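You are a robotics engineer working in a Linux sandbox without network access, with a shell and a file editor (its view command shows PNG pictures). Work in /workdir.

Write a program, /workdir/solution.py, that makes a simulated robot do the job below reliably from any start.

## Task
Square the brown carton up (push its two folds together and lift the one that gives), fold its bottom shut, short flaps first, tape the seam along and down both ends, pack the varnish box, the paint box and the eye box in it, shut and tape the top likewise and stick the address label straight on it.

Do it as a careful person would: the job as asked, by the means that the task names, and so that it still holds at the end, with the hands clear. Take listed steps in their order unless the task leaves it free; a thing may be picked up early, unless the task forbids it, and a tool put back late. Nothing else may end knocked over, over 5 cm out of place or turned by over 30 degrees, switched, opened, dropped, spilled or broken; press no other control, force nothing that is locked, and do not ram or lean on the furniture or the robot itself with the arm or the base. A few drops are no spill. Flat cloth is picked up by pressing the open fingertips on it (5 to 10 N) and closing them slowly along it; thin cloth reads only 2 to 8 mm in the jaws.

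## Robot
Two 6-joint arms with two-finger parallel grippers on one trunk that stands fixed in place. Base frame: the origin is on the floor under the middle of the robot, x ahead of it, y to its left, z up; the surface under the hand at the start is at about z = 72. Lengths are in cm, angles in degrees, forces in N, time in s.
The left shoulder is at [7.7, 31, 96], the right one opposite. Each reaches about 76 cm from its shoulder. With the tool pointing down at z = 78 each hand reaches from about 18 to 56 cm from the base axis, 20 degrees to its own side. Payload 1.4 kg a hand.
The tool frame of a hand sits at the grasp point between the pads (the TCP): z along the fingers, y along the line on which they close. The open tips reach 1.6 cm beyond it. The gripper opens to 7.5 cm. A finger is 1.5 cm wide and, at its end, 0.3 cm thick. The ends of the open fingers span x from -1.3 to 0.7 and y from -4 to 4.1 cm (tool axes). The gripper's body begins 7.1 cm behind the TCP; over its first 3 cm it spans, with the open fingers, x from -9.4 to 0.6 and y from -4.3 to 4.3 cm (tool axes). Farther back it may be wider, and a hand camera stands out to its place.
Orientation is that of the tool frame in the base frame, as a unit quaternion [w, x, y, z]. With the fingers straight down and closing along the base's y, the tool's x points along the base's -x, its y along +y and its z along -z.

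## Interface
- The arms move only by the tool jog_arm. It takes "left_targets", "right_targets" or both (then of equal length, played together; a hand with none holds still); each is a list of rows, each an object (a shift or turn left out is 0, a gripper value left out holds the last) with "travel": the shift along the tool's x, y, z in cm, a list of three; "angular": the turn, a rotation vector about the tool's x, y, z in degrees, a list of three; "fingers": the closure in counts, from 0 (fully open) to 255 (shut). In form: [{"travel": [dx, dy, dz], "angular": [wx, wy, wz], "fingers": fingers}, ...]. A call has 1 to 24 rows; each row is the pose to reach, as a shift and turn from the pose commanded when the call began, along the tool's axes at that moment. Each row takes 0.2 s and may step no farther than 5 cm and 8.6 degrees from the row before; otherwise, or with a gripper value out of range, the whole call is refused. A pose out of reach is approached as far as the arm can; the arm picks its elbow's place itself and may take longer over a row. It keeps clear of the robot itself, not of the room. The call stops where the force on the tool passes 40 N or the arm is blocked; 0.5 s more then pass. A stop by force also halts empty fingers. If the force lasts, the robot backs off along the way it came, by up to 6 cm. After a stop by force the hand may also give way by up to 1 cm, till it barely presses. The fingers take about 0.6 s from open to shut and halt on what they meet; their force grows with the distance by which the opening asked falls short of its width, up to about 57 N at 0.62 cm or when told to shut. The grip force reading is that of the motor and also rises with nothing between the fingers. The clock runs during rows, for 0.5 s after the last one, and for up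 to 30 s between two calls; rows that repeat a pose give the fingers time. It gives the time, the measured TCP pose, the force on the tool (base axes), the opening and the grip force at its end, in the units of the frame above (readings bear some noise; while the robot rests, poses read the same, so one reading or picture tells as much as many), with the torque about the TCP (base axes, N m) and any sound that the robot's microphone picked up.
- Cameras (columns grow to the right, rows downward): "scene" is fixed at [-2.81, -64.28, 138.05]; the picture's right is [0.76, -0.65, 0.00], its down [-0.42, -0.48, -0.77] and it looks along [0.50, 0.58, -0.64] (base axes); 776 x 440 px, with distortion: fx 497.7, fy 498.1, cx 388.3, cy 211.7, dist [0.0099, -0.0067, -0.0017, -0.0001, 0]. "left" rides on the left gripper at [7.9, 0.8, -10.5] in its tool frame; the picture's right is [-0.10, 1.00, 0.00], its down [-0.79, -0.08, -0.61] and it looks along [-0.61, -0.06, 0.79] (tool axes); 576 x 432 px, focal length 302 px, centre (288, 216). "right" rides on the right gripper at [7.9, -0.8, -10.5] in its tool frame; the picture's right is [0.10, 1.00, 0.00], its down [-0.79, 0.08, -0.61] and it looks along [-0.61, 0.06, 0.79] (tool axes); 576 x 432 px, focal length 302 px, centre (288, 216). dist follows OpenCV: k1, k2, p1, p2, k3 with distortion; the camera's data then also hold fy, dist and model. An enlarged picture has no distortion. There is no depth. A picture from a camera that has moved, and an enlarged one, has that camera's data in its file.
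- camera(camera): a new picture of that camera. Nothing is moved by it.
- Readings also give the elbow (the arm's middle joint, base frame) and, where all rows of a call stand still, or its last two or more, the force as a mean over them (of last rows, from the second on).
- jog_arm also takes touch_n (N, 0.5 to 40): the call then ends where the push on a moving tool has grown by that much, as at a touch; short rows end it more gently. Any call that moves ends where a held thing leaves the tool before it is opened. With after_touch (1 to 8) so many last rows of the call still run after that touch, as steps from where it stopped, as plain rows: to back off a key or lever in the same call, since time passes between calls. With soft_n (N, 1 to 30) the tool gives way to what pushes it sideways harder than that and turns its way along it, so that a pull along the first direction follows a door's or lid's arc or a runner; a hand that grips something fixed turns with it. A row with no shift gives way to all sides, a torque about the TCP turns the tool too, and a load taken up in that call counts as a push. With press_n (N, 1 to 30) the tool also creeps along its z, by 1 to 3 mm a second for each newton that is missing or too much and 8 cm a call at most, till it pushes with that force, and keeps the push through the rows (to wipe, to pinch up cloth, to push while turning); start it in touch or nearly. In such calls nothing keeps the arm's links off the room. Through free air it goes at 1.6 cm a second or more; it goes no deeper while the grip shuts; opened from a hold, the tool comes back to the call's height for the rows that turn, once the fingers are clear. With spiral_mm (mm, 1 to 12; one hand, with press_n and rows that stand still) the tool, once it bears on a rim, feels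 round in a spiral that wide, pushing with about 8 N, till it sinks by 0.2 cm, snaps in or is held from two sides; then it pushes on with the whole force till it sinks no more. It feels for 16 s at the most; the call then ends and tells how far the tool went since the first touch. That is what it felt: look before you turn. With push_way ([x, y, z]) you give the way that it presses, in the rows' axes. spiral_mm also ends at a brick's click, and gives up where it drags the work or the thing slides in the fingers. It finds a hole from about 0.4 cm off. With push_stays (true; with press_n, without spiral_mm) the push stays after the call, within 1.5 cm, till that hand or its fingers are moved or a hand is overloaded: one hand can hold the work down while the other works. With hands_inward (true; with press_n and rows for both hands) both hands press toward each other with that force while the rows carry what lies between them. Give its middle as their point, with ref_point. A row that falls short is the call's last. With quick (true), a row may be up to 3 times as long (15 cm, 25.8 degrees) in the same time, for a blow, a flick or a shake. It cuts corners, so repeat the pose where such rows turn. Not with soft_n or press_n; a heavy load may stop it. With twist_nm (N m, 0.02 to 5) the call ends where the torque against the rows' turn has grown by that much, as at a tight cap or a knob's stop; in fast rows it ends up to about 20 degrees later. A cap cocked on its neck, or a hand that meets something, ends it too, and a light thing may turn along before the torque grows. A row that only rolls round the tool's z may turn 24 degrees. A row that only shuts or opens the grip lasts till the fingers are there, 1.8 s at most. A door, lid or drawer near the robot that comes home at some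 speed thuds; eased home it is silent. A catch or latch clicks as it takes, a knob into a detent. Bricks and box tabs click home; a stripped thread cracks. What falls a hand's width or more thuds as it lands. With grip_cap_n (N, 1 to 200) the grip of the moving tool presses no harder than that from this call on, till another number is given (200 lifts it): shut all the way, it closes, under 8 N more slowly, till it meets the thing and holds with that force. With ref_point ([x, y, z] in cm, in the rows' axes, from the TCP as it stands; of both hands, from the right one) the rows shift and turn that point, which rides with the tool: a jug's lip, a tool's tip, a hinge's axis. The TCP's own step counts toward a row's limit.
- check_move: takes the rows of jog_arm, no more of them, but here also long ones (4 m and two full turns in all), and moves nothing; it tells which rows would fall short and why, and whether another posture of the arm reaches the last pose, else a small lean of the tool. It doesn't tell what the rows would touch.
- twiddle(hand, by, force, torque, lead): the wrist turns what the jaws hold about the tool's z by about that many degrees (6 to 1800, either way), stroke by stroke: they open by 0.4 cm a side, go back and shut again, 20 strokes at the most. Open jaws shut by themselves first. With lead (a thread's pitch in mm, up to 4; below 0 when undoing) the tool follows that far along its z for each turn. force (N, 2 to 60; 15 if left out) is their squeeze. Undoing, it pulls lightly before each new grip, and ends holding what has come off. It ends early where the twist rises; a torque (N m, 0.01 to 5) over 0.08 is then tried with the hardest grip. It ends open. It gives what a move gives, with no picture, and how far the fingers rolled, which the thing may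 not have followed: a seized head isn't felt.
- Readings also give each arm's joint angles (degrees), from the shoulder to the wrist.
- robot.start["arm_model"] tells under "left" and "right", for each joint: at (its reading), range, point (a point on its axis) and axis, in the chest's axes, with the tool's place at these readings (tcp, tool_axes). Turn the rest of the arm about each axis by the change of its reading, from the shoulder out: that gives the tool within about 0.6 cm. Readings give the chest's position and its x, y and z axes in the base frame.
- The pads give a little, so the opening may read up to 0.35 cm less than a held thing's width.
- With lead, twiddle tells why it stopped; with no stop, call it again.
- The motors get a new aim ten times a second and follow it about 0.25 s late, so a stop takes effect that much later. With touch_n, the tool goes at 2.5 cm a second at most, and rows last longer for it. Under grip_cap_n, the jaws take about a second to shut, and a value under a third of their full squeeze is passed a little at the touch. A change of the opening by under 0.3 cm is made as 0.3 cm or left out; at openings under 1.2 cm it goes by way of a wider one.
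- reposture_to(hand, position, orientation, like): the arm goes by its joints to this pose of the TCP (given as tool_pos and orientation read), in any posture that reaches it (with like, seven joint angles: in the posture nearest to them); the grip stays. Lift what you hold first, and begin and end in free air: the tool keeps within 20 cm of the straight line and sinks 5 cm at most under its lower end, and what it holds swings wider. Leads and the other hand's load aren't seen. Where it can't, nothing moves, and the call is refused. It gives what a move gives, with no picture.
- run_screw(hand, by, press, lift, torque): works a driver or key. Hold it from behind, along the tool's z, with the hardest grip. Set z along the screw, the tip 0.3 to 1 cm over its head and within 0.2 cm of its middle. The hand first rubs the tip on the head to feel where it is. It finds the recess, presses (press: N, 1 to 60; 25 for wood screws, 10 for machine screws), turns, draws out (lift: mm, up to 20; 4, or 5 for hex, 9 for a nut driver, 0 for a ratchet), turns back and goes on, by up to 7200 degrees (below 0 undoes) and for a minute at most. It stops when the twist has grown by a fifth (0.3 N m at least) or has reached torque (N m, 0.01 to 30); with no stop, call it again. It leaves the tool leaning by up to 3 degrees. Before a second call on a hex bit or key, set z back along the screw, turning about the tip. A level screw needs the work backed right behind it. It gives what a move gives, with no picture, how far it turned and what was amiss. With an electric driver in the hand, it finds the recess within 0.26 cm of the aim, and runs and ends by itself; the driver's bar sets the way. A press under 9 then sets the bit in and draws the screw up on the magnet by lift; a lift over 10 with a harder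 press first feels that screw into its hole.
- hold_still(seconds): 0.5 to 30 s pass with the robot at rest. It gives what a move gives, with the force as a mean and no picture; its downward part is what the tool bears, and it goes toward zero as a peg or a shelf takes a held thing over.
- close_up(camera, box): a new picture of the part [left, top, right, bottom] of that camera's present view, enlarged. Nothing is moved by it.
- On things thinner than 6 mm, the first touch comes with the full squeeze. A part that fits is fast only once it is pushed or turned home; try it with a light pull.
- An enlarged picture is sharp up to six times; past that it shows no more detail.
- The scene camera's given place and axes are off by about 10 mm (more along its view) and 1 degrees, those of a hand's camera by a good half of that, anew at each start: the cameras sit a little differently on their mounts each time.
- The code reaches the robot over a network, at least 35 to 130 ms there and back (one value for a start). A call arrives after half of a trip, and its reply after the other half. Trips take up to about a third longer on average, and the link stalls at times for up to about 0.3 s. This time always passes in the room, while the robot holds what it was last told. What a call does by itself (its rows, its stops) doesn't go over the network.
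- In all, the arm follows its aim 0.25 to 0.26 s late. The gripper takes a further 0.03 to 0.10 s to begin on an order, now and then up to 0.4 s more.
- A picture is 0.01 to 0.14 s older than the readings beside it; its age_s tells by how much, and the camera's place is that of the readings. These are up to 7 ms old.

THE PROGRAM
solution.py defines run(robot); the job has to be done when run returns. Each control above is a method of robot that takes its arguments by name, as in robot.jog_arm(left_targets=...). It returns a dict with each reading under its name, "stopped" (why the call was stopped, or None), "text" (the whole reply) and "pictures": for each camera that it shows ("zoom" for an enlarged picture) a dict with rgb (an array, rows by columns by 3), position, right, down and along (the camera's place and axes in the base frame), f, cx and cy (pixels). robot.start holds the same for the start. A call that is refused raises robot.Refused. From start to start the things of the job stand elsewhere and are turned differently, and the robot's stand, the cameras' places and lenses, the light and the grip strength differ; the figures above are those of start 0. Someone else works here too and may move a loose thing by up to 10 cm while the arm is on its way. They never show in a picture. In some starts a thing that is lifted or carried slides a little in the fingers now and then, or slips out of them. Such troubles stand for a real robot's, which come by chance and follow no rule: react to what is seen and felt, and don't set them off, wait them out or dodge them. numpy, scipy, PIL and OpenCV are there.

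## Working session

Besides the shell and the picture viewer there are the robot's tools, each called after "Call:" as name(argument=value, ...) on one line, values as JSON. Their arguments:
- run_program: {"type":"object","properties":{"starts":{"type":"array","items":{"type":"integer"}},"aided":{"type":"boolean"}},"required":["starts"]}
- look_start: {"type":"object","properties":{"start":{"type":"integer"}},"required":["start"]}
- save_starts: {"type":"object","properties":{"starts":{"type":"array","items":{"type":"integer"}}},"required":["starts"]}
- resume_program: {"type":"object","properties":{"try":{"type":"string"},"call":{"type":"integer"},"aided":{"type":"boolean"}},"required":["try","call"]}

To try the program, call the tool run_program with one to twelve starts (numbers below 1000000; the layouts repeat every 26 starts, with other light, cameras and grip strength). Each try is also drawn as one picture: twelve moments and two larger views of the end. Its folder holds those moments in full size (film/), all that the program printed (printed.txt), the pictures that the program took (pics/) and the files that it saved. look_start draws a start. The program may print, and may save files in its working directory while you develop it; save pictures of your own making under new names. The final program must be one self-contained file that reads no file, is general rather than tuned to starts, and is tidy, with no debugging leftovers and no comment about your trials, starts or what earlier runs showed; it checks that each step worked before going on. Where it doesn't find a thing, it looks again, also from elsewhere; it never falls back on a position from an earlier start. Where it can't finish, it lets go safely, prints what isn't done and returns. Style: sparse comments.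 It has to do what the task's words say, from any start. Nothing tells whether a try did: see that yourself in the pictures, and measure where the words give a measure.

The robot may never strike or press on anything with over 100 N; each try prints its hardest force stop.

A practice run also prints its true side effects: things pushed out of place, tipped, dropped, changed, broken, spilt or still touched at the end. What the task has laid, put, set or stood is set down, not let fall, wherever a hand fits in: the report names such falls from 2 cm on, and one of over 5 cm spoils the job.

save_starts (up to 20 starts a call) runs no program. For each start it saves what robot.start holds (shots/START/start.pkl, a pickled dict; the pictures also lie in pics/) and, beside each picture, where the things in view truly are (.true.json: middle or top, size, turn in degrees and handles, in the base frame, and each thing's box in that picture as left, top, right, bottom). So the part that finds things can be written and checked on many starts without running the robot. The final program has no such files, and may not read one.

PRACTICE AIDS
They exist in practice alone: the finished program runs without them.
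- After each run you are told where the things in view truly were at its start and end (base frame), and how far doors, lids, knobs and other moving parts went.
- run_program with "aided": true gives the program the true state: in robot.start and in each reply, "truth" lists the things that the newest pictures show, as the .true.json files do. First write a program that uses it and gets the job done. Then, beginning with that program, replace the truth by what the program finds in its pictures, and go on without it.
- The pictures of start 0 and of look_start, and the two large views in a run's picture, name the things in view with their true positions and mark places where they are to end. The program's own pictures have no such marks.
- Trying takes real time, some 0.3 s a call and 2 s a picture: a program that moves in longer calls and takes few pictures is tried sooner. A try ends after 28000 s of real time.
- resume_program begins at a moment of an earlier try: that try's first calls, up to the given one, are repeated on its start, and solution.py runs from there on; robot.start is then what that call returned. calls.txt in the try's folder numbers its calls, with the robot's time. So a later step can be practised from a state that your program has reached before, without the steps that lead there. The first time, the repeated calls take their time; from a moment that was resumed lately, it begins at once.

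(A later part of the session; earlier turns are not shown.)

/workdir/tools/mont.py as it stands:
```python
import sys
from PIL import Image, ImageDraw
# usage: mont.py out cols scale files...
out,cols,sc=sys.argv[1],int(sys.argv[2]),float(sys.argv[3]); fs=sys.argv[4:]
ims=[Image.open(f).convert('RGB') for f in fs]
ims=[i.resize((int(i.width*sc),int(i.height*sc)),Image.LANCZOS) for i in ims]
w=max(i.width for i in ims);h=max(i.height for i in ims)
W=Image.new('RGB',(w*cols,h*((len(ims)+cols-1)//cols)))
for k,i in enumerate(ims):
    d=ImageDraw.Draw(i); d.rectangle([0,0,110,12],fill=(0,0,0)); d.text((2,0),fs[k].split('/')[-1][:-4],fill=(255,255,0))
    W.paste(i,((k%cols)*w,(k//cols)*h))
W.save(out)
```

```bash
cd /workdir && cat dev.py exp/up.py exp/e2.py tools/r.sh tools/b.py tools/dry.py
```

```text
# ---- development only
import pickle, builtins
np.set_printoptions(precision=2, suppress=True, linewidth=170)
DRY = globals().get("DRY", False)


def print(*a):
    with open('out.txt', 'a') as f:
        f.write(' '.join(str(x) for x in a) + '\n')


_Rig = Rig


class Rig(_Rig):
    def __init__(s, robot):
        _Rig.__init__(s, robot)
        s.n, s.mem, s.truth = 0, {}, robot.start.get('truth')
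        if STATE:
            st = pickle.loads(bytes.fromhex(STATE))
            s.n, s.mem = st['n'], st['mem']
            for h in HANDS:
                s.arms[h].__dict__.update(st['arms'][h])

    def call(s, name, **k):
        r = _Rig.call(s, name, **k)
        s.n += 1
        if r.get('truth'):
            s.truth = r['truth']
        if r.get('stopped'):
            print('STOP', s.n, r['stopped'][:110])
        s.last = r
        if name != 'jog_arm':
            s.note()
        return r

    def follow(s, *a, **k):
        ok = _Rig.follow(s, *a, **k)
        s.note()
        return ok

    def note(s):
        r = {k: v for k, v in s.last.items() if k != 'pictures'}
        pics = {c: {k: v for k, v in p.items() if k != 'rgb'} for c, p in s.last.get('pictures', {}).items()}
        with open('log.pkl', 'ab') as f:
            pickle.dump(dict(n=s.n, arms={h: a.__dict__ for h, a in s.arms.items()}, mem=s.mem, r=r, pics=pics), f)

    def pic(s, cam, box=None):
        r = s.call('camera', camera=cam) if box is None else s.call('close_up', camera=cam, box=[float(b) for b in box])
        return r['pictures'][cam if box is None else 'zoom']

    def things(s):
        return {t['name'].replace('brown carton ', ''): t for t in s.truth or []}

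    def show(s, tag='', hands=HANDS):
        for h in hands:
            a = s.arms[h]
            print(s.n, tag, h[0], a.tip, 'err', a.tip - apply(a.aim, a.point), turn_vector(a.at[:3, :3] @ a.aim[:3, :3].T).round(1), 'felt', a.felt().round(1), 'gap', a.gap)


def flaps(g, tag='', cam='scene', box=None):
    g.pic(cam, box)
    t = g.things()
    c = t.get('brown carton', {})
    print(g.n, tag, 'C', c.get('centre'), c.get('yaw'), c.get('tilt'), ' '.join(sorted(('%s=%.0f' % (n.split()[-2][0].upper() + n[0] if 'flap' in n else 'w' + n[0], v['now'])) for n, v in t.items() if 'now' in v and 'back wall' not in n)))


def cam_mount(h):
    s = SIDE[h]
    along = unit([-0.61, -0.06 * s, 0.79])
    return pose(vec(7.9, 0.8 * s, -10.5), axes(along, vec(-0.10 * s, 1, 0)))


def eye_pose(h, eye, target):
    best = None
    R0 = axes(vec(*target) - eye, vec(0.01, 1, 0.02))
    for a in range(0, 360, 10):
        T = pose(eye, R0 @ rot(Z, a)) @ inv(cam_mount(h))
        q, room = inverse(h, T)
        score = min(room, 25) - abs(q[5]) / 20
        if best is None or score > best[0]:
            best = score, T
    return best[1]


def zoom_at(g, cam, P, half):
    p = g.pic(cam)
    d = np.asarray(P, float) - p['position']
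    u, v = p['cx'] + p['f'] * (d @ p['right']) / (d @ p['along']), p['cy'] + p['f'] * (d @ p['down']) / (d @ p['along'])
    H, W = p['rgb'].shape[:2]
    hv = half * H / W
    u, v = np.clip(u, half, W - half), np.clip(v, hv, H - hv)
    return g.pic(cam, [u - half, v - hv, u + half, v + hv])


def guarded(f):
    def run(robot):
        try:
            f(Rig(robot))
        except Halt as e:
            import traceback
            print('HALT', e, [(f.name, f.lineno) for f in traceback.extract_tb(e.__traceback__)][1:-2])
    return run


def true_tube(g):
    """Frame on the front wall's outer face: x to the top, y to the left wall, z to the back wall."""
    t = g.things()
    th = next((t[k]['now'] for k in ('right wall', 'left wall') if k in t), 180 - t['back wall']['now'] if 'back wall' in t else 90)
    d, n = vec(0, -cos(th), sin(th)) * 15, vec(0, sin(th), cos(th)) * 0.175
    mid = dict(front=vec(0, 0, 0.175), left=vec(0, 10.5, 0.35) + d / 2 + n, right=vec(0, -10.5, 0.35) + d / 2 - n, back=vec(0, 0, 0.525) + d)
    P = [(vec(-4.5, 0, 7.8), t['inside']['top'])] if 'inside' in t else []
    for w, m in mid.items():
        k = 'brown carton' if w == 'front' else w + ' wall'
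        if k in t:
            P.append((m, t[k]['centre']))
        for e, s in (('bottom', -1), ('top', 1)):
            if f'{w} {e} flap' in t:
                P.append((m + X * s * (5.1 if w in ('front', 'back') else 4.7), t[f'{w} {e} flap']['pivot']))
    A, B = np.array([p[0] for p in P]), np.array([p[1] for p in P], float)
    R = Rotation.align_vectors(B - B.mean(0), A - A.mean(0))[0].as_matrix()
    return pose(B.mean(0) - R @ A.mean(0), R), th


def flaps(g, tag='', cam='scene', box=None):
    g.pic(cam, box)
    t = g.things()
    K, th = true_tube(g)
    print(g.n, tag, 'C', apply(K, vec(0, 0, 7.85)).round(1), 'hd %.0f' % (heading(K[:3, 1]) - 90), 'top', K[:3, 0].round(2), 'roll %.0f th %.1f' % (K[2, 1] * 57, th),
          ' '.join(sorted(('%s=%.0f' % (n.split()[-2][0].upper() + n[0], v['now'])) for n, v in t.items() if 'flap' in n and abs(v['now']) > 1.5)))
    return K, th
def box_frame(g, tag='', cam='scene'):
    K, th = flaps(g, tag, cam)
    C = apply(K, vec(0, 0, 7.85))
    return pose(vec(C[0], C[1], 72), rot(Z, wrap(heading(K[:3, 1]) - 90, 180)))


HINGES = dict(near=(-7.7, 0, 0, 0, 20.1), far=(7.7, 0, 0, 180, 20.1), left=(0, 10.7, -0.4, -90, 14.1), right=(0, -10.7, -0.4, 90, 14.1))


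def hinge(B, rim, name):
    x, y, z, yaw, _ = HINGES[name]
    return B @ flat(x, y, yaw, rim + z)


def carton_blocks(B, rim, angles):
    out = [block(hinge(B, rim, n) @ pose(vec(0.2, 0, -rim / 2)), (0.4, HINGES[n][4] + 1.4, rim)) for n in HINGES]
    return out + [block(hinge(B, rim, n) @ spin(Y, a) @ pose(vec(0.2, 0, 3.75)), (0.4, HINGES[n][4], 7.5)) for n, a in angles.items()]


def leanings(tilts, step=30, roll_step=20):
    """Tool orientations that lean from straight down."""
    tilt, way, roll = grid(tilts, np.arange(0, 360, step), np.arange(0, 360, roll_step))
    keep = (tilt > 0) | (way == 0)
    return (rot(Z, way) @ rot(Y, -tilt) @ rot(Z, roll - way) @ DOWN)[keep]


OPPOSITE = dict(near='far', far='near', left='right', right='left')
END = vec(-0.3, 0, 1.6)
FLANK = np.array([(0.6, 0.7, -3.4), (0.6, -0.7, -3.4), (-4.6, 0.7, -3.4), (-4.6, -0.7, -3.4)]) - END


def flanks(H, Rs):
    local = FLANK @ np.swapaxes(H[:3, :3].T @ Rs, 1, 2)
    slopes = angle(local[..., 0], local[..., 2])
    return slopes.max(1), slopes.min(1)


def plan_fold(hand, B, rim, name, angles, end, avoid, along=0):
    """Poses that take a fingertip round with the flap, by their angles."""
    H = hinge(B, rim, name)
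    Rs = leanings(np.arange(0, 65, 8))
    flank, back = flanks(H, Rs)
    fixed = carton_blocks(B, rim, {n: a for n, a in angles.items() if n != name})

    def track(R, f, a, lift=0.0):
        f = np.maximum(f, a)
        e = np.interp(a, (0, 90, 160), (2.0, 2.2, 2.6))
        return tip_at(apply(H, 7.5 * vec(sin(a), along / 7.5 * np.interp(a, (75, 115), (1, 0)), cos(a)) - e * vec(sin(f), 0, cos(f)) + (0.4 + lift) * vec(-cos(f), 0, sin(f))), R, END)

    first = np.stack([track(Rs, flank, a, lift) for a, lift in ((0, 3), (0, 0), (30, 0), (60, 0), (90, 0), (45, 3.5))], 1)
    i, score = best_path(hand, first, ((flank - 52) / 10) ** 2 + (np.maximum(-55 - back, 0) / 5) ** 2, 0, avoid + fixed[4:], fixed[:4])
    j = i
    if end > 100:
        last = np.stack([track(Rs, flank, a) for a in (110, end)], 1)
        cost = (apart(last[:, 0], first[i, 0])[1] / 30) ** 2 + (np.maximum(end - 175 - back, 0) / 3) ** 2
        j, more = best_path(hand, last, cost, 0, avoid + fixed[4:], fixed[:4])
        score += more
    turned = lambda a: blend(pose(R=Rs[i]), pose(R=Rs[j]), np.clip((a - 60) / 70, 0, 1))[:3, :3]
    stops = np.linspace(0, end, round(end / 5) + 1)
    path = [track(Rs[i], flank[i], 0, 3)] + [track(turned(a), flank[i], a) for a in stops]
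    home = [track(turned(a), flank[i], a, lift) for a, lift in ((min(end, 100), 0.5), (75, 1), (45, 3.5))]
    print('fold', name, hand, 'score %.1f flank %.0f back %.0f' % (score, flank[i], back[j]), 'z', Rs[i][:, 2], Rs[j][:, 2], 'x', Rs[i][:, 0])
    return np.array(path), home, stops, flank[i]


def swept(hand, poses, gap=0):
    return sum((arm_blocks(hand, q, gap)[4:] for q in inverse(hand, poses[::3])[0]), [])


def plan_back(hand, B, rim, name, angles, avoid):
    G = hinge(B, rim, name)
    Rs = leanings(np.arange(0, 73, 8))
    z = -0.3 if angles[name] < 20 else -1.8
    paths = np.stack([tip_at(apply(G, vec(-d, 0, z)), Rs, END) for d in (3.5, 0.4)], 1)
    j, score = best_path(hand, paths, (np.maximum(flanks(G, Rs)[0] + 12, 0) / 5) ** 2, 0, avoid, carton_blocks(B, rim, angles))
    print('back', name, hand, 'score %.1f' % score, Rs[j][:, 2], Rs[j][:, 0])
    return paths[j]


def fold(g, hand, plan, B, rim, name, angles, avoid):
    path, home, stops, flank = plan
    Q, holder = hinge(B, rim, name)[:3, :3], g.arms[HANDS[hand == 'left']]
    g.arms[hand].point = END
    g.travel(hand, path[0], avoid + carton_blocks(B, rim, angles), gap=0)
    g.line({hand: path[1]}, step=1)
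    arm, k, n = g.arms[hand], 0, 4.0 if name in HANDS else 5.0
    tips = apply(path[1:], END)
    for _ in range(24):
        to = min(k + 3, len(stops) - 1)
        f = max(stops[to] - 5, flank)
        F = Q @ vec(cos(f), 0, -sin(f)) * n
        g.line({hand: path[1 + to], holder.hand: holder.aim}, {hand: F, holder.hand: -Q[:, 0] * max(F @ Q[:, 0] - 1, 0)}, step=1, rest=1)
        now = int(norm(tips - arm.tip).argmin())
        _ % 2 or flaps(g, '%.0f/%.0f n=%.1f' % (stops[now], stops[to], n)); _ % 2 or print('      ', Q.T @ arm.felt().round(1), apply(inv(hinge(B, rim, name)), arm.tip))
        n = np.clip(n + 0.6 * (to - now - 0.5), 3.5, 10)
        k = to if DRY else now
        if k >= len(stops) - 2 or (n >= 10 and to - now > 2):
            break
    for T in home:
        g.line({hand: T, holder.hand: holder.aim}, step=1.2)


PARK = {h: pose(vec(30, SIDE[h] * 36, 104), rot(Y, -20) @ DOWN) for h in HANDS}


def crimp(g, hand, B, rim, name, angles, avoid, last=1.5):
    """Pinch a folded flap against its wall."""
    H, arm = hinge(B, rim, name), g.arms[hand]
    lean, tilt, roll, along = grid(np.arange(-10, 16, 5), np.arange(-45, 46, 5), (90, 270), np.arange(-4, 4.1, 1))
    Rs = H[:3, :3] @ rot(Y, -lean) @ rot(X, tilt) @ DOWN @ rot(Z, roll)
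    paths = np.stack([tip_at(apply(H, vec(x, along, z)), Rs) for x, z in ((1.2, 6), (1.3, 0), (1.6, -3.3), (last / 2 - 0.2, -4.8))], 1)
    fixed = carton_blocks(B, rim, {n: a for n, a in angles.items() if n != name})
    i, score = best_path(hand, paths, ((lean - 3) / 7) ** 2 + (tilt / 40) ** 2 + (along / 4) ** 2, 5, avoid + fixed[4:] + g.other(hand), fixed[:4])
    print('crimp', name, hand, 'score %.1f' % score, lean[i], tilt[i], roll[i], along[i])
    arm.point = TIP
    g.travel(hand, paths[i, 0], avoid + carton_blocks(B, rim, angles), gap=6.5)
    g.line({hand: paths[i, 1]}, {hand: -2 * Z}, step=1.5)
    g.line({hand: paths[i, 2]}, {hand: -3 * Z}, step=1, rest=1); flaps(g)
    for gap, t in ((4.8, 0.4), (3.6, 0.7), (2.5, 0.9), (last, 1)):
        g.line({hand: blend(paths[i, 2], paths[i, 3], t)}, {hand: -2 * Z}, gaps={hand: gap}, rest=1, grip_cap_n=20); flaps(g, gap); print('    gap', arm.gap, apply(inv(H), arm.tip))
    g.line({hand: paths[i, 2]}, gaps={hand: 5.5}, rest=2)
    g.line({hand: paths[i, 1]}, step=1.2)
    g.line({hand: paths[i, 0]})


def carry(g, frames, z, blocks, avoid):
    """Move the carton through these poses, squeezed between two fingertips at height z of its end walls."""
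    frames = np.array(frames)
    grips = {}
    for h in HANDS:
        s = SIDE[h]
        Rs = leanings(np.arange(24, 91, 11), 20, 30)
        Rs = Rs[Rs[:, 1, 2] * -s > 0.5]
        local = tip_at(vec(0, 10.7 * s, z), Rs, END)
        paths = np.concatenate([frames[0] @ shifted(local, 4 * s * Y)[:, None], frames[::2] @ local[:, None], frames[-1] @ shifted(local, 4 * s * Y)[:, None]], 1)
        flank = (FLANK @ np.swapaxes(Rs, 1, 2))[..., 1] * s
        i, score = best_path(h, paths, (np.maximum(1.5 - flank.min(1), 0) * 2) ** 2 + ((Rs[:, 1, 2] * -s - 0.7) / 0.3) ** 2, 0, avoid)
        print('carry', h, score, Rs[i][:, 2], Rs[i][:, 0])
        grips[h] = local[i]
        g.arms[h].point = END
        g.travel(h, paths[i, 0], avoid + blocks, gap=0)
    at = lambda B, out=0: {h: B @ shifted(grips[h], out * SIDE[h] * Y) for h in HANDS}
    F = lambda B, f: {h: -SIDE[h] * f * B[:3, 1] for h in HANDS}
    g.line(at(frames[0]), step=1)
    g.line(at(frames[0]), F(frames[0], 6), rest=1)
    g.follow({h: [(at(B)[h], F(B, 6)[h]) for B in frames] for h in HANDS})
    g.line(at(frames[-1]), rest=1)
    g.line(at(frames[-1], 4))


HEEL = vec(-9.4, 0, -6.9)
POINT = vec(-1.25, 0, 1.6)


def palms(B, rim, hand, x, y, z, lean=0):
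    """The closed hand with fingertip and heel level, along the carton; (x, y, z) is midway between them."""
    d = unit(POINT - HEEL)
    R = rot(Z, 90 - 90 * SIDE[hand]) @ rot(X, lean) @ np.stack([-Y, -d, np.cross(Y, d)])
    return B @ tip_at(vec(x, y, rim + z), R, (POINT + HEEL) / 2)


def push(g, hand, plan, Q, until, backed=True):
    path, home, stops, flank = plan
    arm, holder = g.arms[hand], g.arms[HANDS[hand == 'left']]
    tips = apply(path[1:], END)
    last = int(np.abs(stops - until).argmin())
    k, n = int(norm(tips - arm.tip).argmin()), 4.5
    for _ in range(24):
        to = min(k + 3, last)
        f = max(stops[to] - 5, flank)
        F = Q @ vec(cos(f), 0, -sin(f)) * n
        g.line({hand: path[1 + to], holder.hand: holder.aim}, {hand: F, holder.hand: -Q[:, 0] * max(F @ Q[:, 0] - 1, 0) if backed else holder.force}, step=1, rest=1)
        now = int(norm(tips - arm.tip).argmin())
        flaps(g, '%.0f/%.0f n=%.1f' % (stops[now], stops[to], n))
        n = np.clip(n + 0.6 * (to - now - 0.5), 3.5, 10)
        k = to if DRY else now
        if k >= last - 1 or (n >= 10 and to - now > 2):
            break
@guarded
def run(g):
    rim = 17.6
    A = dict(near=0, far=0, left=62, right=62)
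    avoid = [block(flat(72, -22, 0, 85.3), (14, 42, 26.5)), block(flat(69.2, -22, 0, 76), (19.3, 42, 8))]
    B = box_frame(g, 'free')
    B1 = flat(41, -12, 5)
    carry(g, [shifted(blend(B, B1, t), Z * min(0.8, 6 * t, 6 - 6 * t)) for t in np.linspace(0, 1, 9)], 14, carton_blocks(B, rim, A), avoid)
    B = B1 if DRY else box_frame(g, 'moved')
    blocks = avoid + carton_blocks(B, rim, A)
    g.travel('left', PARK['left'], blocks)
    g.right.point = (POINT + HEEL) / 2
    P = lambda y, z: palms(B, rim, 'right', 2.2, y, z)
    g.travel('right', P(0, 9), blocks, gap=0)
    for z, f in ((4, 1), (2.5, 3), (1, 6), (0, 9)):
        g.line({'right': P(0, z)}, {'right': -f * Z}, step=1, rest=1); flaps(g, z); g.show('palm', ['right'])
    g.line({'right': P(-1.5, -0.2)}, {'right': -12 * Z}, step=1, rest=1); flaps(g, 'slid'); g.show('palm', ['right'])
    zoom_at(g, 'scene', apply(B, vec(0, 0, 20)), 90)
    A.update(left=90, right=90)
    plan = plan_fold('left', B, rim, 'near', A, 90, avoid + arm_blocks('right', g.right.q, 0)[6:])
    Q = hinge(B, rim, 'near')[:3, :3]
    g.left.point = END
    g.travel('left', plan[0][0], avoid + carton_blocks(B, rim, A), gap=0)
    g.line({'left': plan[0][1]}, step=1)
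    push(g, 'left', plan, Q, 45, False)
    zoom_at(g, 'scene', apply(B, vec(0, 0, 20)), 90)
    g.line({'right': P(0, 9)}, step=1.5); flaps(g, 'lifted')
    A.update(near=45)
    back = plan_back('right', B, rim, 'far', A, avoid + swept('left', plan[0][9::2]))
    g.right.point = END
    g.travel('right', back[0], avoid + carton_blocks(B, rim, A))
    g.line({'right': back[1]}, step=1); flaps(g, 'backed')
    push(g, 'left', plan, Q, 90)
    for T in plan[1]:
        g.line({'left': T, 'right': g.right.aim}, step=1.2)
    g.line({'right': back[0]})
    flaps(g, 'done')
#!/bin/bash
# r.sh [sed-range] [cols] [scale]: show the newest try
cd /workdir; D=$(ls -d runs/* | tail -1); echo $D; cat $D/out.txt 2>/dev/null | sed "s/top //; s/\[ *-*0\.[0-9]* *-*0\.[0-9]* *-*1\. *\] roll -*0//; s/\[ */[/g; s/  */ /g" | cut -c1-200
[ -n "$1" ] && python3 tools/mont.py /tmp/m.png ${2:-3} ${3:-0.6} $(ls $D/pics/*.png | grep -v /000_ | sed -n "$1")
import sys,pickle,glob
# usage: b.py exp.py [try call]
st=''
if len(sys.argv)>2:
    d=glob.glob(f'/workdir/runs/{sys.argv[2]}*')[0]
    f=open(d+'/log.pkl','rb');best=None
    while True:
        try: e=pickle.load(f)
        except EOFError: break
        if e['n']==int(sys.argv[3]): best=e
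        if e['n']<=int(sys.argv[3]) and e['r'].get('truth'): pickle.dump(e['r']['truth'],open('/workdir/tools/truth.pkl','wb'))
    arms=best['arms'] if 'arms' in best else {h:dict(aim=T,sent=T) for h,T in best['cmd'].items()}
    st=pickle.dumps(dict(arms=arms,n=best['n'],mem=best['mem'])).hex()
src=''.join(open(f).read() for f in sorted(glob.glob('/workdir/src/*.py')))+f"\nSTATE='{st}'\n"+open('/workdir/dev.py').read()
for p in sys.argv[1].split(','): src+='\n'+open('/workdir/'+p).read()
open('/workdir/solution.py','w').write(src)
compile(src,'s','exec')
"""dry.py start: kinematic dry run of solution.py (hands go exactly to their aims) to catch Halts."""
import sys,pickle,json,glob,os,traceback
s=int(sys.argv[1])%26
src=open('/workdir/solution.py').read()
start=pickle.load(open(f'/workdir/shots/{s}/start.pkl','rb'))
tr={}
for f in glob.glob(f'/workdir/shots/{s}/pics/*.true.json'):
    for t in json.load(open(f))['things']: tr[t['name']]=t
start['truth']=list(tr.values())
if os.path.exists('/workdir/tools/truth.pkl') and "STATE=''" not in src: start['truth']=pickle.load(open('/workdir/tools/truth.pkl','rb'))
os.makedirs('/tmp/dry',exist_ok=True);os.chdir('/tmp/dry')
for f in glob.glob('*'): os.remove(f)
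M={'DRY':True};exec(compile(src,'/workdir/solution.py','exec'),M)
class Fake:
    Refused=Exception
    def __init__(s): s.start=start
R=M['_Rig'];n=[0,0]
def call(self,name,**a):
    n[0]+=1;n[1]+=len(a.get('left_targets') or a.get('right_targets') or [])
    for h,arm in self.arms.items():
        arm.at=arm.aim
        for r in a.get(h+'_targets',[]):
            if 'fingers' in r: arm.gap=7.5*(1-r['fingers']/255)
    p=start['pictures'];return dict(stopped=None,pictures={**p,'zoom':p['scene']},text='')
R.call=call
try: M['run'](Fake())
except Exception: traceback.print_exc(limit=-3)
out=open('out.txt').read().splitlines() if os.path.exists('out.txt') else []
print('\n'.join(l[:200] for l in (out if len(sys.argv)>2 else out[-1:])));print('calls',n[0],'rows',n[1])
```

```bash
cd /workdir && cat exp/gun.py exp/tape1.py exp/sq.py exp/e1.py
```

```text
ROLLER = vec(14.1, -5, 0)
GUN_RODS = [(vec(-14.5, -1.7, 0), vec(-2.5, -1.7, 0), 1.9), (vec(3.4, 0.8, 0), vec(3.5, 0.8, 0), 5.5), (vec(8, -2.5, 0), vec(13, -4.5, 0), 2.6)]


def gun_grip(tilt, along, turned=1):
    return pose(vec(along, -1.7, -0.4), axes(vec(sin(tilt), 0, -cos(tilt)), vec(turned * cos(tilt), 0, turned * sin(tilt))))


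def gun_at(B, y, z, phi, x=0):
    """The gun with its roller's middle at (x, y, z) of the carton and its handle phi above the way ahead."""
    u, v = vec(0, -cos(phi), -sin(phi)), vec(0, -sin(phi), cos(phi))
    return B @ tip_at(vec(x, y, z), np.stack([u, v, np.cross(u, v)], -1), ROLLER)


def true_gun(g):
    t = next(t for n, t in g.things().items() if 'tape gun' in n)
    return flat(*t['centre'][:2], t['yaw'], t['centre'][2])


def take_gun(g, G, B, rim, avoid):
    tilt, along = grid(np.arange(5, 36, 2.5), np.arange(-9, -4.4, 0.5))
    grips = gun_grip(tilt, along)
    stroke = [gun_at(B, y, rim + z, phi) for y, z, phi in ((-14, -5, 95), (-12, 1, 95), (0, 1.3, 70), (12, 1, 46), (12, -5, 46), (13, -5, 65))]
    paths = np.stack([P @ grips for P in (shifted(G, 7 * Z), G, *stroke)], 1)
    i, score = best_path('right', paths, ((tilt - 22) / 15) ** 2 + ((along + 5) / 3) ** 2, 5, [], margin=1)
    print('gun', score, tilt[i], along[i], inverse('right', paths[i])[1].round())
    arm = g.right
    arm.point = TIP
    g.travel('right', paths[i, 0], avoid + [rod_block(apply(G, a), apply(G, b), r) for a, b, r in GUN_RODS], gap=6)
    g.pic('right')
    G = G if DRY else true_gun(g)
    paths[i, :2] = shifted(G, 7 * Z) @ grips[i], G @ grips[i]
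    g.line({'right': paths[i, 0]})
    g.line({'right': paths[i, 1]}, step=1.5, rest=1)
    g.grip('right', 0, rows=5, grip_cap_n=200)
    if arm.gap < 1.5 and not DRY:
        raise Halt('missed the gun')
    H = inv(grips[i])
    arm.point, arm.weight, arm.weight_at = apply(H, ROLLER), 5.4, apply(H, vec(2.5, 0, 0))
    arm.load = [(apply(H, a), apply(H, b), r) for a, b, r in GUN_RODS]
    g.line({'right': paths[i, 0]}, step=1.2, rest=1)
    g.mem['grip'] = grips[i]


def hold_shut(g, B, rim, A, avoid, y=6.5):
    lean, way, roll = grid(np.arange(20, 61, 5), np.arange(-20, 21, 10), (90, 270))
    Rs = B[:3, :3] @ rot(Z, way) @ rot(X, -lean) @ DOWN @ rot(Z, roll)
    paths = np.stack([tip_at(apply(B, vec(0, y, rim + z)), Rs) for z in (8, 0.4)], 1)
    i, score = best_path('left', paths, ((lean - 45) / 10) ** 2 + (way / 10) ** 2, 7.5, avoid, carton_blocks(B, rim, dict(near=90, far=90)))
    print('hold', score, lean[i], way[i], roll[i], Rs[i][:, 2], Rs[i][:, 0])
    g.left.point = TIP
    g.travel('left', paths[i, 0], avoid + carton_blocks(B, rim, A), gap=7.5)
    g.line({'left': paths[i, 1]}, {'left': -12 * Z}, step=0.8, rest=2)


def held_gun(g):
    """True pose of the held gun."""
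    t = next((t for n, t in g.things().items() if 'tape gun' in n), None)
    G0 = g.right.at @ inv(g.mem['grip'])
    if t is None or DRY:
        return G0
    d = np.array(t['handles'][0]) - t['centre']
    def miss(w):
        R = Rotation.from_rotvec(w, degrees=True).as_matrix() @ G0[:3, :3]
        return [*(R @ vec(-9.33, -1.72, 0) - d) / 0.08, (np.degrees(np.arccos(R[2, 2])) - t['tilt']) / 0.5, sin(heading(R[:, 0]) - t['yaw']) * norm(R[:2, 0]) * 100, *(w / 4)]
    return pose(t['centre'], Rotation.from_rotvec(least_squares(miss, np.zeros(3)).x, degrees=True).as_matrix() @ G0[:3, :3])


def tell(g, tag, cam='scene', box=None):
    B = box_frame(g, tag, cam)
    G = inv(B) @ held_gun(g)
    print('     roller', apply(G, ROLLER).round(1), 'phi %.0f' % angle(-G[2, 0], -G[1, 0]), 'w', G[:3, 2].round(2), 'felt', (B[:3, :3].T @ g.right.felt()).round(1), (B[:3, :3].T @ g.left.felt()).round(1),
          [t for n, t in g.things().items() if 'tape' in n and 'gun' not in n])
    return B


def plan_steady(g, B, rim, avoid):
    Rs = leanings(np.arange(16, 73, 8), 20, 30)
    i, x, y = grid(np.arange(len(Rs)), (-5.6, 5.6), (-7, -3, 1))
    paths = np.stack([tip_at(apply(B, vec(x, y, rim + z)), Rs[i], END) for z in (4, 0.3)], 1)
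    low = (FLANK @ np.swapaxes(Rs, 1, 2))[..., 2].min(1)[i]
    j, score = best_path('left', paths, (np.maximum(1 - low, 0) * 3) ** 2 + (Rs[i, 2, 2] + 1) * 2, 0, avoid, carton_blocks(B, rim, dict(near=90, far=90)), margin=1.5)
    print('steady', score, x[j], y[j], Rs[i[j]][:, 2], Rs[i[j]][:, 0])
    return paths[j]
@guarded
def run(g):
    rim = 17.6
    A = dict(near=47, far=38, left=90, right=90)
    avoid = [block(flat(72, -22, 0, 85.3), (14, 42, 26.5)), block(flat(69.2, -22, 0, 76), (19.3, 42, 8))]
    B = box_frame(g, 'free')
    B1 = flat(40, -15, 38)
    carry(g, [shifted(blend(B, B1, t), Z * min(0.8, 6 * t, 6 - 6 * t)) for t in np.linspace(0, 1, 15)], 14, carton_blocks(B, rim, A), avoid)
    B = B1 if DRY else box_frame(g, 'moved')
    blocks = avoid + carton_blocks(B, rim, A)
    take_gun(g, flat(40.1, -54.9, 8, 74.9), B, rim, blocks)
    hold_shut(g, B @ pose(vec(-0.5, 0, 0)), rim, A, avoid)
    g.line({'left': g.left.aim}, {'left': -7 * Z}, gaps={'left': 3.2}, rest=3, grip_cap_n=200)
    g.line({'left': g.left.aim}, {'left': -15 * Z}, rest=1)
    g.travel('right', gun_at(B, -16, rim - 4, 95) @ g.mem['grip'], blocks)
    g.line({'right': g.right.aim}, rest=1)
    B = B1 if DRY else tell(g, 'start')
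    Q = B[:3, :3]
    H = inv(held_gun(g)) @ g.right.at
    g.mem['grip'] = H
    g.right.point = apply(inv(H), ROLLER)
    off = np.zeros(3)
    at = lambda y, z, phi: shifted(gun_at(B, y, rim + z, phi) @ H, Q @ off)

    def go(y, z, phi, F=NO_FORCE, free=(1, 1, 1), step=0.6, **k):
        g.line({'right': at(y, z, phi)}, {'right': Q @ F}, step=step, turn=4, **k)
        off[:] += 0.7 * vec(*free) * (vec(0, y, rim + z) - apply(inv(B), g.right.tip))
    look = lambda y: zoom_at(g, 'scene', apply(B, vec(0, y, 15)), 85)
    go(-14, -5, 95)
    go(-12.3, -5, 95, vec(0, 5, 0), (1, 0, 1), rest=1); tell(g, 'press')
    go(-12.3, -2.7, 95, vec(0, 5, 0.5), (1, 0, 1))
    go(-12.3, -0.6, 95, vec(0, 5, 0.5), (1, 0, 1)); tell(g, 'up')
    go(-12.2, 0, 95, vec(0, 1, 0), (1, 0, 0))
    go(-11.8, 1.8, 95, vec(0, 0.5, 0), (1, 0, 1)); tell(g, 'corner')
    go(-10, 1.8, 95, vec(0, 0.5, -1), (1, 1, 0)); tell(g, 'over')
    for y in (-9.5, -7, -4.5, -2):
        go(y, 1.5, 95, vec(0, 0.8, -8), (1, 1, 0))
    tell(g, 'top'); look(-7)
    rest = [at(-2, 1.6, 95), at(4, 1.6, 70), at(11, 1.6, 46), at(12.4, -5, 46), at(13, -5, 62)]
    sweep = sum((arm_blocks('right', inverse('right', T)[0], 2.2, g.right.load) for T in rest), [])
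    plan = plan_steady(g, B, rim, avoid + sweep)
    g.line({'left': shifted(g.left.aim, 3 * Z + 2 * Q[:, 1])}, step=1.2)
    g.left.point = END
    g.travel('left', plan[0], avoid + carton_blocks(B, rim, dict(near=90, far=90)), gap=0)
    g.line({'left': plan[1]}, {'left': -15 * Z}, step=1); tell(g, 'steady')
    for y, phi in ((0.5, 86), (3, 76), (5.5, 66), (8, 56), (10, 47)):
        go(y, 1.5, phi, vec(0, 0.8, -8), (1, 1, 0))
    tell(g, 'end'); look(3)
    go(10.5, 1.5, 46, vec(0, 0, -1), (1, 1, 0))
    go(12.4, 1, 46, NO_FORCE, (1, 1, 0))
    go(12.4, -0.6, 46, NO_FORCE, (1, 0, 1)); tell(g, 'round')
    go(12.3, -0.6, 46, vec(0, -5, 0), (1, 0, 1))
    go(12.3, -2.8, 46, vec(0, -5, -0.5), (1, 0, 1))
    go(12.3, -5, 46, vec(0, -5, -0.5), (1, 0, 1)); tell(g, 'down'); g.pic('left')
    go(12.5, -5, 62, vec(0, -5, 0), (1, 0, 1)); tell(g, 'cut'); g.pic('left')
    go(16, -5, 62); tell(g, 'away'); g.pic('left')
    go(18, 6, 70, step=1.5); tell(g, 'away'); g.pic('left'); look(0)
def true_flat(g):
    t = g.things()['inside']
    R = rot(Z, t['yaw'] + 90)
    return pose(vec(t['top'][0], t['top'][1], 72) + 4.5 * R[:, 0], R)


def square(g, K):
    L, R = g.left, g.right
    Q = K[:3, :3]
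    n = Q[:, 1]
    RL = Q @ rot(X, -26) @ rot(Y, -3) @ DOWN
    RR = Q @ rot(X, 29) @ rot(Y, -3) @ DOWN
    gl, gr = 0.2, 1.25
    L.point, R.point = vec(0, -gl / 2 - 0.3, 1.6), vec(0, gr / 2 + 0.3, 1.6)
    left = lambda y, z: pose(apply(K, vec(-1, y, z)) - RL @ L.point, RL)
    right = lambda y, z: pose(apply(K, vec(-1, y, z)) - RR @ R.point, RR)
    here = lambda a: apply(inv(K), a.tip)
    g.swing(dict(left=left(12.5, 12), right=right(-28, 14)), gaps=dict(left=gl, right=gr))
    g.line(dict(left=left(12.5, 2), right=right(-28, 3)))
    g.line(dict(left=left(12.5, -0.7), right=right(-28, 0)), step=1, rest=1); g.show('table')
    zl, zr = here(L)[2], here(R)[2]
    g.line(dict(left=left(8.5, zl - 0.6), right=right(-23.5, zr - 0.5)), step=1, rest=1); g.show('touch')
    yl, yr = here(L)[1], here(R)[1]
    F = lambda f, down=0: dict(left=-n * f - Z * (3 + f / 4), right=n * f - Z * down)
    g.line(dict(left=left(yl, zl), right=right(yr, zr)), F(12, 2), rest=1)
    g.line(dict(left=left(yl, zl), right=right(yr, zr + 3)), F(14), step=0.7, rest=1)
    for f in range(16, 36, 2):
        ok = g.line(dict(left=left(yl, zl), right=right(yr, zr + 3)), F(f), rest=2)
        if flaps(g, f, 'right', [280, 200, 320, 230])[1] > 5 or DRY or not ok:
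            break
    else:
        raise Halt('shut')
    g.show('gave')
    yl, yr = here(L)[1], here(R)[1]
    y0 = yr + 15 * cos(15)
    def corner(a, r=15):
        return y0 - r * cos(a), zr - 0.5 + r * sin(a)
    for a, f in [(22, 14), (35, 10), (50, 8), (65, 6), (80, 5)]:
        g.line(dict(left=left(yl, zl), right=right(*corner(a))), F(f, f * a / 70), step=1.5); g.show(a, ['right']); flaps(g, a, cam='right')


def over_bend(g):
    L, R = g.left, g.right
    K, th = flaps(g)
    n = unit(K[:3, 1] * (1, 1, 0))
    T0, T1 = R.at, L.aim
    arm = lambda a: 15 * (-n * cos(a) + Z * sin(a))
    at = lambda a, r=1: shifted(T0, arm(a) * r - arm(th))
    F = lambda a: dict(right=-arm(a) * 0.7 + np.cross(arm(a), K[:3, 0]) * 0.2)
    g.line(dict(right=at(th)), F(th))
    g.line(dict(left=shifted(T1, 1.5 * n + 7 * Z)))
    g.line(dict(left=shifted(T1, 12 * n + 22 * Z - 5 * X) @ pose(vec(0, 0, 0), rot(Y, 10))))
    for a in (100, 112, 124, 137):
        g.line(dict(right=at(a)), F(a) if a < 115 else dict(right=-9 * Z), step=1.2); flaps(g, a)
    g.line(dict(right=at(115, 1.02)), step=1.5)
    g.line(dict(right=at(98, 1.3)), step=1.5)
    L.point = R.point = TIP
    return flaps(g)
def long_flap(g, hand, name, A, avoid):
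    B = box_frame(g, 'before')
    holder = HANDS[hand == 'left']
    plan = plan_fold(hand, B, 17.6, name, A, 90, avoid)
    back = plan_back(holder, B, 17.6, OPPOSITE[name], A, avoid + swept(hand, plan[0][1::2]))
    g.travel(hand, PARK[hand], avoid + carton_blocks(B, 17.6, A))
    g.arms[holder].point = END
    g.travel(holder, back[0], avoid + carton_blocks(B, 17.6, A), gap=0)
    g.line({holder: back[1]}, step=1)
    fold(g, hand, plan, B, 17.6, name, A, avoid)
    g.line({holder: back[0]})
    g.travel(holder, PARK[holder], avoid + carton_blocks(B, 17.6, A))


@guarded
def run(g):
    A = dict(near=0, far=0, left=90, right=62)
    avoid = [block(flat(69.2, -22, 0, 85.3), (19.3, 42, 26.5))]
    B = box_frame(g, 'free')
    crimp(g, 'right', B, 17.6, 'right', A, avoid)
    A.update(right=90)
    long_flap(g, 'right', 'far', A, avoid)
    B = box_frame(g, 'after')
    if g.things().get('back bottom flap', {}).get('now', 0) < 25 and g.things().get('front bottom flap', {}).get('now', 0) < 25:
        return
    A.update(far=45)
    long_flap(g, 'left', 'near', A, avoid)
    box_frame(g, 'after')
```

Call:
resume_program(try="053_start30", call=120, aided=true)

```text
start 30: the program ran to its end; ended at 199 s after 61 calls; force stops 0; side effects: none; picture: runs/054_start30/film.png
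truly, at the start (base frame, cm): brown carton middle [38.8, -14.5, 72.2], turned -90.0 degrees; varnish box middle [31.3, 28.8, 74.1], turned 90.0 degrees; brown carton inside top [34.3, -14.5, 79.8], turned -90.0 degrees; paint box middle [27.0, 3.2, 73.6], turned -145.0 degrees; eye box middle [27.3, 19.8, 73.4], turned -170.0 degrees; address label middle [50.3, 12.0, 79.5], turned -90.0 degrees; brown carton left wall middle [38.8, -11.5, 72.8], turned to 2.0 degrees (shut 90.0, open 0.0); brown carton left bottom flap middle [30.3, -11.5, 72.8], turned to 0.0 degrees (shut 90.0, open 0.0); brown carton front bottom flap middle [29.9, -14.5, 72.2], turned to 0.0 degrees (shut 90.0, open 0.0); brown carton left top flap middle [47.3, -11.5, 72.8], turned to 0.0 degrees (shut 90.0, open 0.0); brown carton front top flap middle [47.7, -14.5, 72.2], turned to 0.0 degrees (shut 90.0, open 0.0); label feeder middle [52.9, 12.0, 75.7], turned -90.0 degrees; brown carton back wall middle [38.8, -29.5, 73.1], turned to 178.0 degrees (shut 90.0, open 0.0); brown carton back bottom flap middle [29.9, -29.5, 73.1], turned to 0.0 degrees (shut 90.0, open 0.0); brown carton back top flap middle [47.7, -29.5, 73.1], turned to 0.0 degrees (shut 90.0, open 0.0); brown carton right wall middle [38.8, -32.5, 72.4], turned to 2.0 degrees (shut 90.0, open 0.0)
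truly, at the end (base frame, cm): brown carton middle [32.8, -13.2, 84.6], turned -88.0 degrees; varnish box middle [31.3, 28.8, 74.1], turned 90.0 degrees; brown carton inside top [40.5, -12.9, 89.1], turned -88.0 degrees; paint box middle [27.8, 0.9, 73.6], turned -155.0 degrees; eye box middle [27.3, 19.8, 73.4], turned -170.0 degrees; address label middle [50.3, 12.0, 79.5], turned -90.0 degrees; brown carton front bottom flap middle [35.5, -13.1, 92.4], turned to 44.6 degrees (shut 90.0, open 0.0); brown carton back bottom flap middle [47.7, -13.2, 93.5], turned to 7.9 degrees (shut 90.0, open 0.0); brown carton back wall middle [48.2, -13.2, 84.6], turned to 92.0 degrees (shut 90.0, open 0.0); brown carton left bottom flap middle [40.1, -6.3, 89.4], turned to 88.3 degrees (shut 90.0, open 0.0); brown carton right bottom flap middle [40.9, -20.1, 89.7], turned to 84.5 degrees (shut 90.0, open 0.0); brown carton left wall middle [40.1, -2.5, 84.6], turned to 88.0 degrees (shut 90.0, open 0.0); brown carton back top flap middle [48.2, -13.2, 75.8], turned to -0.4 degrees (shut 90.0, open 0.0); brown carton right wall middle [40.9, -23.9, 84.6], turned to 88.0 degrees (shut 90.0, open 0.0); brown carton front top flap middle [33.0, -13.2, 75.8], turned to 2.1 degrees (shut 90.0, open 0.0); brown carton left top flap middle [40.1, -2.5, 76.2], turned to -0.1 degrees (shut 90.0, open 0.0)
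truly, parts that move: brown carton left wall turns from 90 (shut) to 0 (open) degrees: 2 at the start, 2 to 135 on the way, 88 at the end; brown carton left bottom flap turns from 90 (shut) to 0 (open) degrees: 0 at the start, -0.1 to 115.1 on the way, 88.3 at the end; brown carton front bottom flap turns from 90 (shut) to 0 (open) degrees: 0 at the start, -0.5 to 90.3 on the way, 44.6 at the end; brown carton left top flap turns from 90 (shut) to 0 (open) degrees: 0 at the start, -0.1 to 0 on the way, -0.1 at the end; brown carton front top flap turns from 90 (shut) to 0 (open) degrees: 0 at the start, -1.4 to 14.1 on the way, 2.1 at the end; brown carton back wall turns from 90 (shut) to 0 (open) degrees: 178 at the start, 45 to 178 on the way, 92 at the end; brown carton back bottom flap turns from 90 (shut) to 0 (open) degrees: 0 at the start, -0.6 to 22.2 on the way, 7.9 at the end; brown carton back top flap turns from 90 (shut) to 0 (open) degrees: 0 at the start, -0.5 to 3.6 on the way, -0.4 at the end
```

```bash
cd /workdir && tools/r.sh
```

```text
runs/054_start30
121 free C [41.3 -7.9 84.6] hd -9 th 87.4 Bl=64 Br=62
carry left 0.0007861317662504323 [-0.12 -0.71 -0.69] [-0.45 -0.58 0.68]
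carry right 0.0007861317662504323 [0.12 0.71 -0.69] [-0.83 -0.31 -0.46]
130 moved C [40.5 -11.8 84.6] hd 10 th 86.9 Bl=64 Br=62
135 4 C [40.6 -11.8 84.6] hd 10 th 87.0 Bl=64 Br=64
135 palm r [42.65 -11.59 93.41] err [-0.06 -0.14 -0.19] [-0.4 0.3 0.1] felt [0.2 0.3 -0.7] gap 0.0
137 2.5 C [40.6 -11.9 84.6] hd 10 th 87.3 Bl=64 Br=78
137 palm r [42.56 -11.64 91.53] err [-0.15 -0.18 -0.57] [-0.6 1. 0. ] felt [0.4 -0.3 -1.7] gap 0.0
139 1 C [40.6 -11.9 84.6] hd 10 th 87.4 Bl=80 Br=95
139 palm r [42.48 -11.8 89.53] err [-0.23 -0.35 -1.07] [-1.5 1.5 -0.1] felt [0.2 -0.4 -3.2] gap 0.0
141 0 C [40.7 -11.9 84.6] hd 9 th 87.4 Bl=94 Br=106
141 palm r [42.46 -11.93 88.16] err [-0.25 -0.48 -1.44] [-2.3 1.4 -0.3] felt [-0.4 -0.7 -4.8] gap 0.0
143 slid C [40.9 -12.6 84.6] hd 10 th 87.4 Bl=94 Br=106
143 palm r [42.94 -12.82 88.22] err [-0.02 0.11 -1.18] [-2.7 0.4 0.5] felt [-0.5 -1.1 -7. ] gap 0.0
fold near left score 4.1 flank 45 back -39 z [0.37 -0.64 -0.67] [0.37 -0.64 -0.67] x [-0.79 -0.59 0.13]
149 20/15 n=4.5 C [41.4 -12.6 84.6] hd 9 th 88.0 Bf=15 Bl=95 Br=107 Tb=3
151 35/35 n=3.6 C [41.5 -12.7 84.6] hd 8 th 88.6 Bf=32 Bl=95 Br=107 Tb=4
153 35/45 n=3.5 C [41.8 -13.1 84.6] hd 7 th 88.9 Bf=32 Bl=96 Br=107 Tb=4
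155 35/45 n=4.4 C [41.8 -13.1 84.6] hd 7 th 88.9 Bf=32 Bl=96 Br=107 Tb=4
157 40/45 n=5.3 C [41.9 -13.1 84.6] hd 7 th 89.0 Bf=32 Bl=96 Br=107 Tb=4
161 lifted C [44.2 -13.2 84.6] hd 0 th 89.4 Bf=23 Bl=84 Br=82
back far right score 33.2 [0. 0. -1.] [-0.17 0.98 0. ]
164 backed C [43.7 -13.2 84.6] hd 0 th 89.3 Bb=18 Bf=26 Bl=85 Br=82 Tf=2
166 50/60 n=4.5 C [43.5 -13.2 84.6] hd -0 th 89.3 Bb=19 Bf=29 Bl=85 Br=83 Tf=3
168 50/65 n=5.4 C [43.4 -13.2 84.6] hd -0 th 89.1 Bb=20 Bf=35 Bl=86 Br=84 Tf=4
170 60/65 n=6.9 C [42.8 -13.2 84.6] hd -0 th 88.9 Bb=22 Bf=47 Bl=88 Br=86 Tf=8
172 65/75 n=7.2 C [42.3 -13.2 84.6] hd -0 th 88.7 Bb=20 Bf=62 Bl=88 Br=87 Tf=11
174 80/80 n=8.1 C [41.9 -13.2 84.5] hd -0 th 88.5 Bb=18 Bf=76 Bl=89 Br=88 Tf=14
176 90/90 n=7.8 C [41.3 -12.9 84.6] hd -1 th 88.1 Bb=14 Bf=90 Bl=90 Br=90 Tf=14
181 done C [40.5 -12.9 84.6] hd 2 th 88.0 Bb=8 Bf=45 Bl=88 Br=84 Tf=2
```

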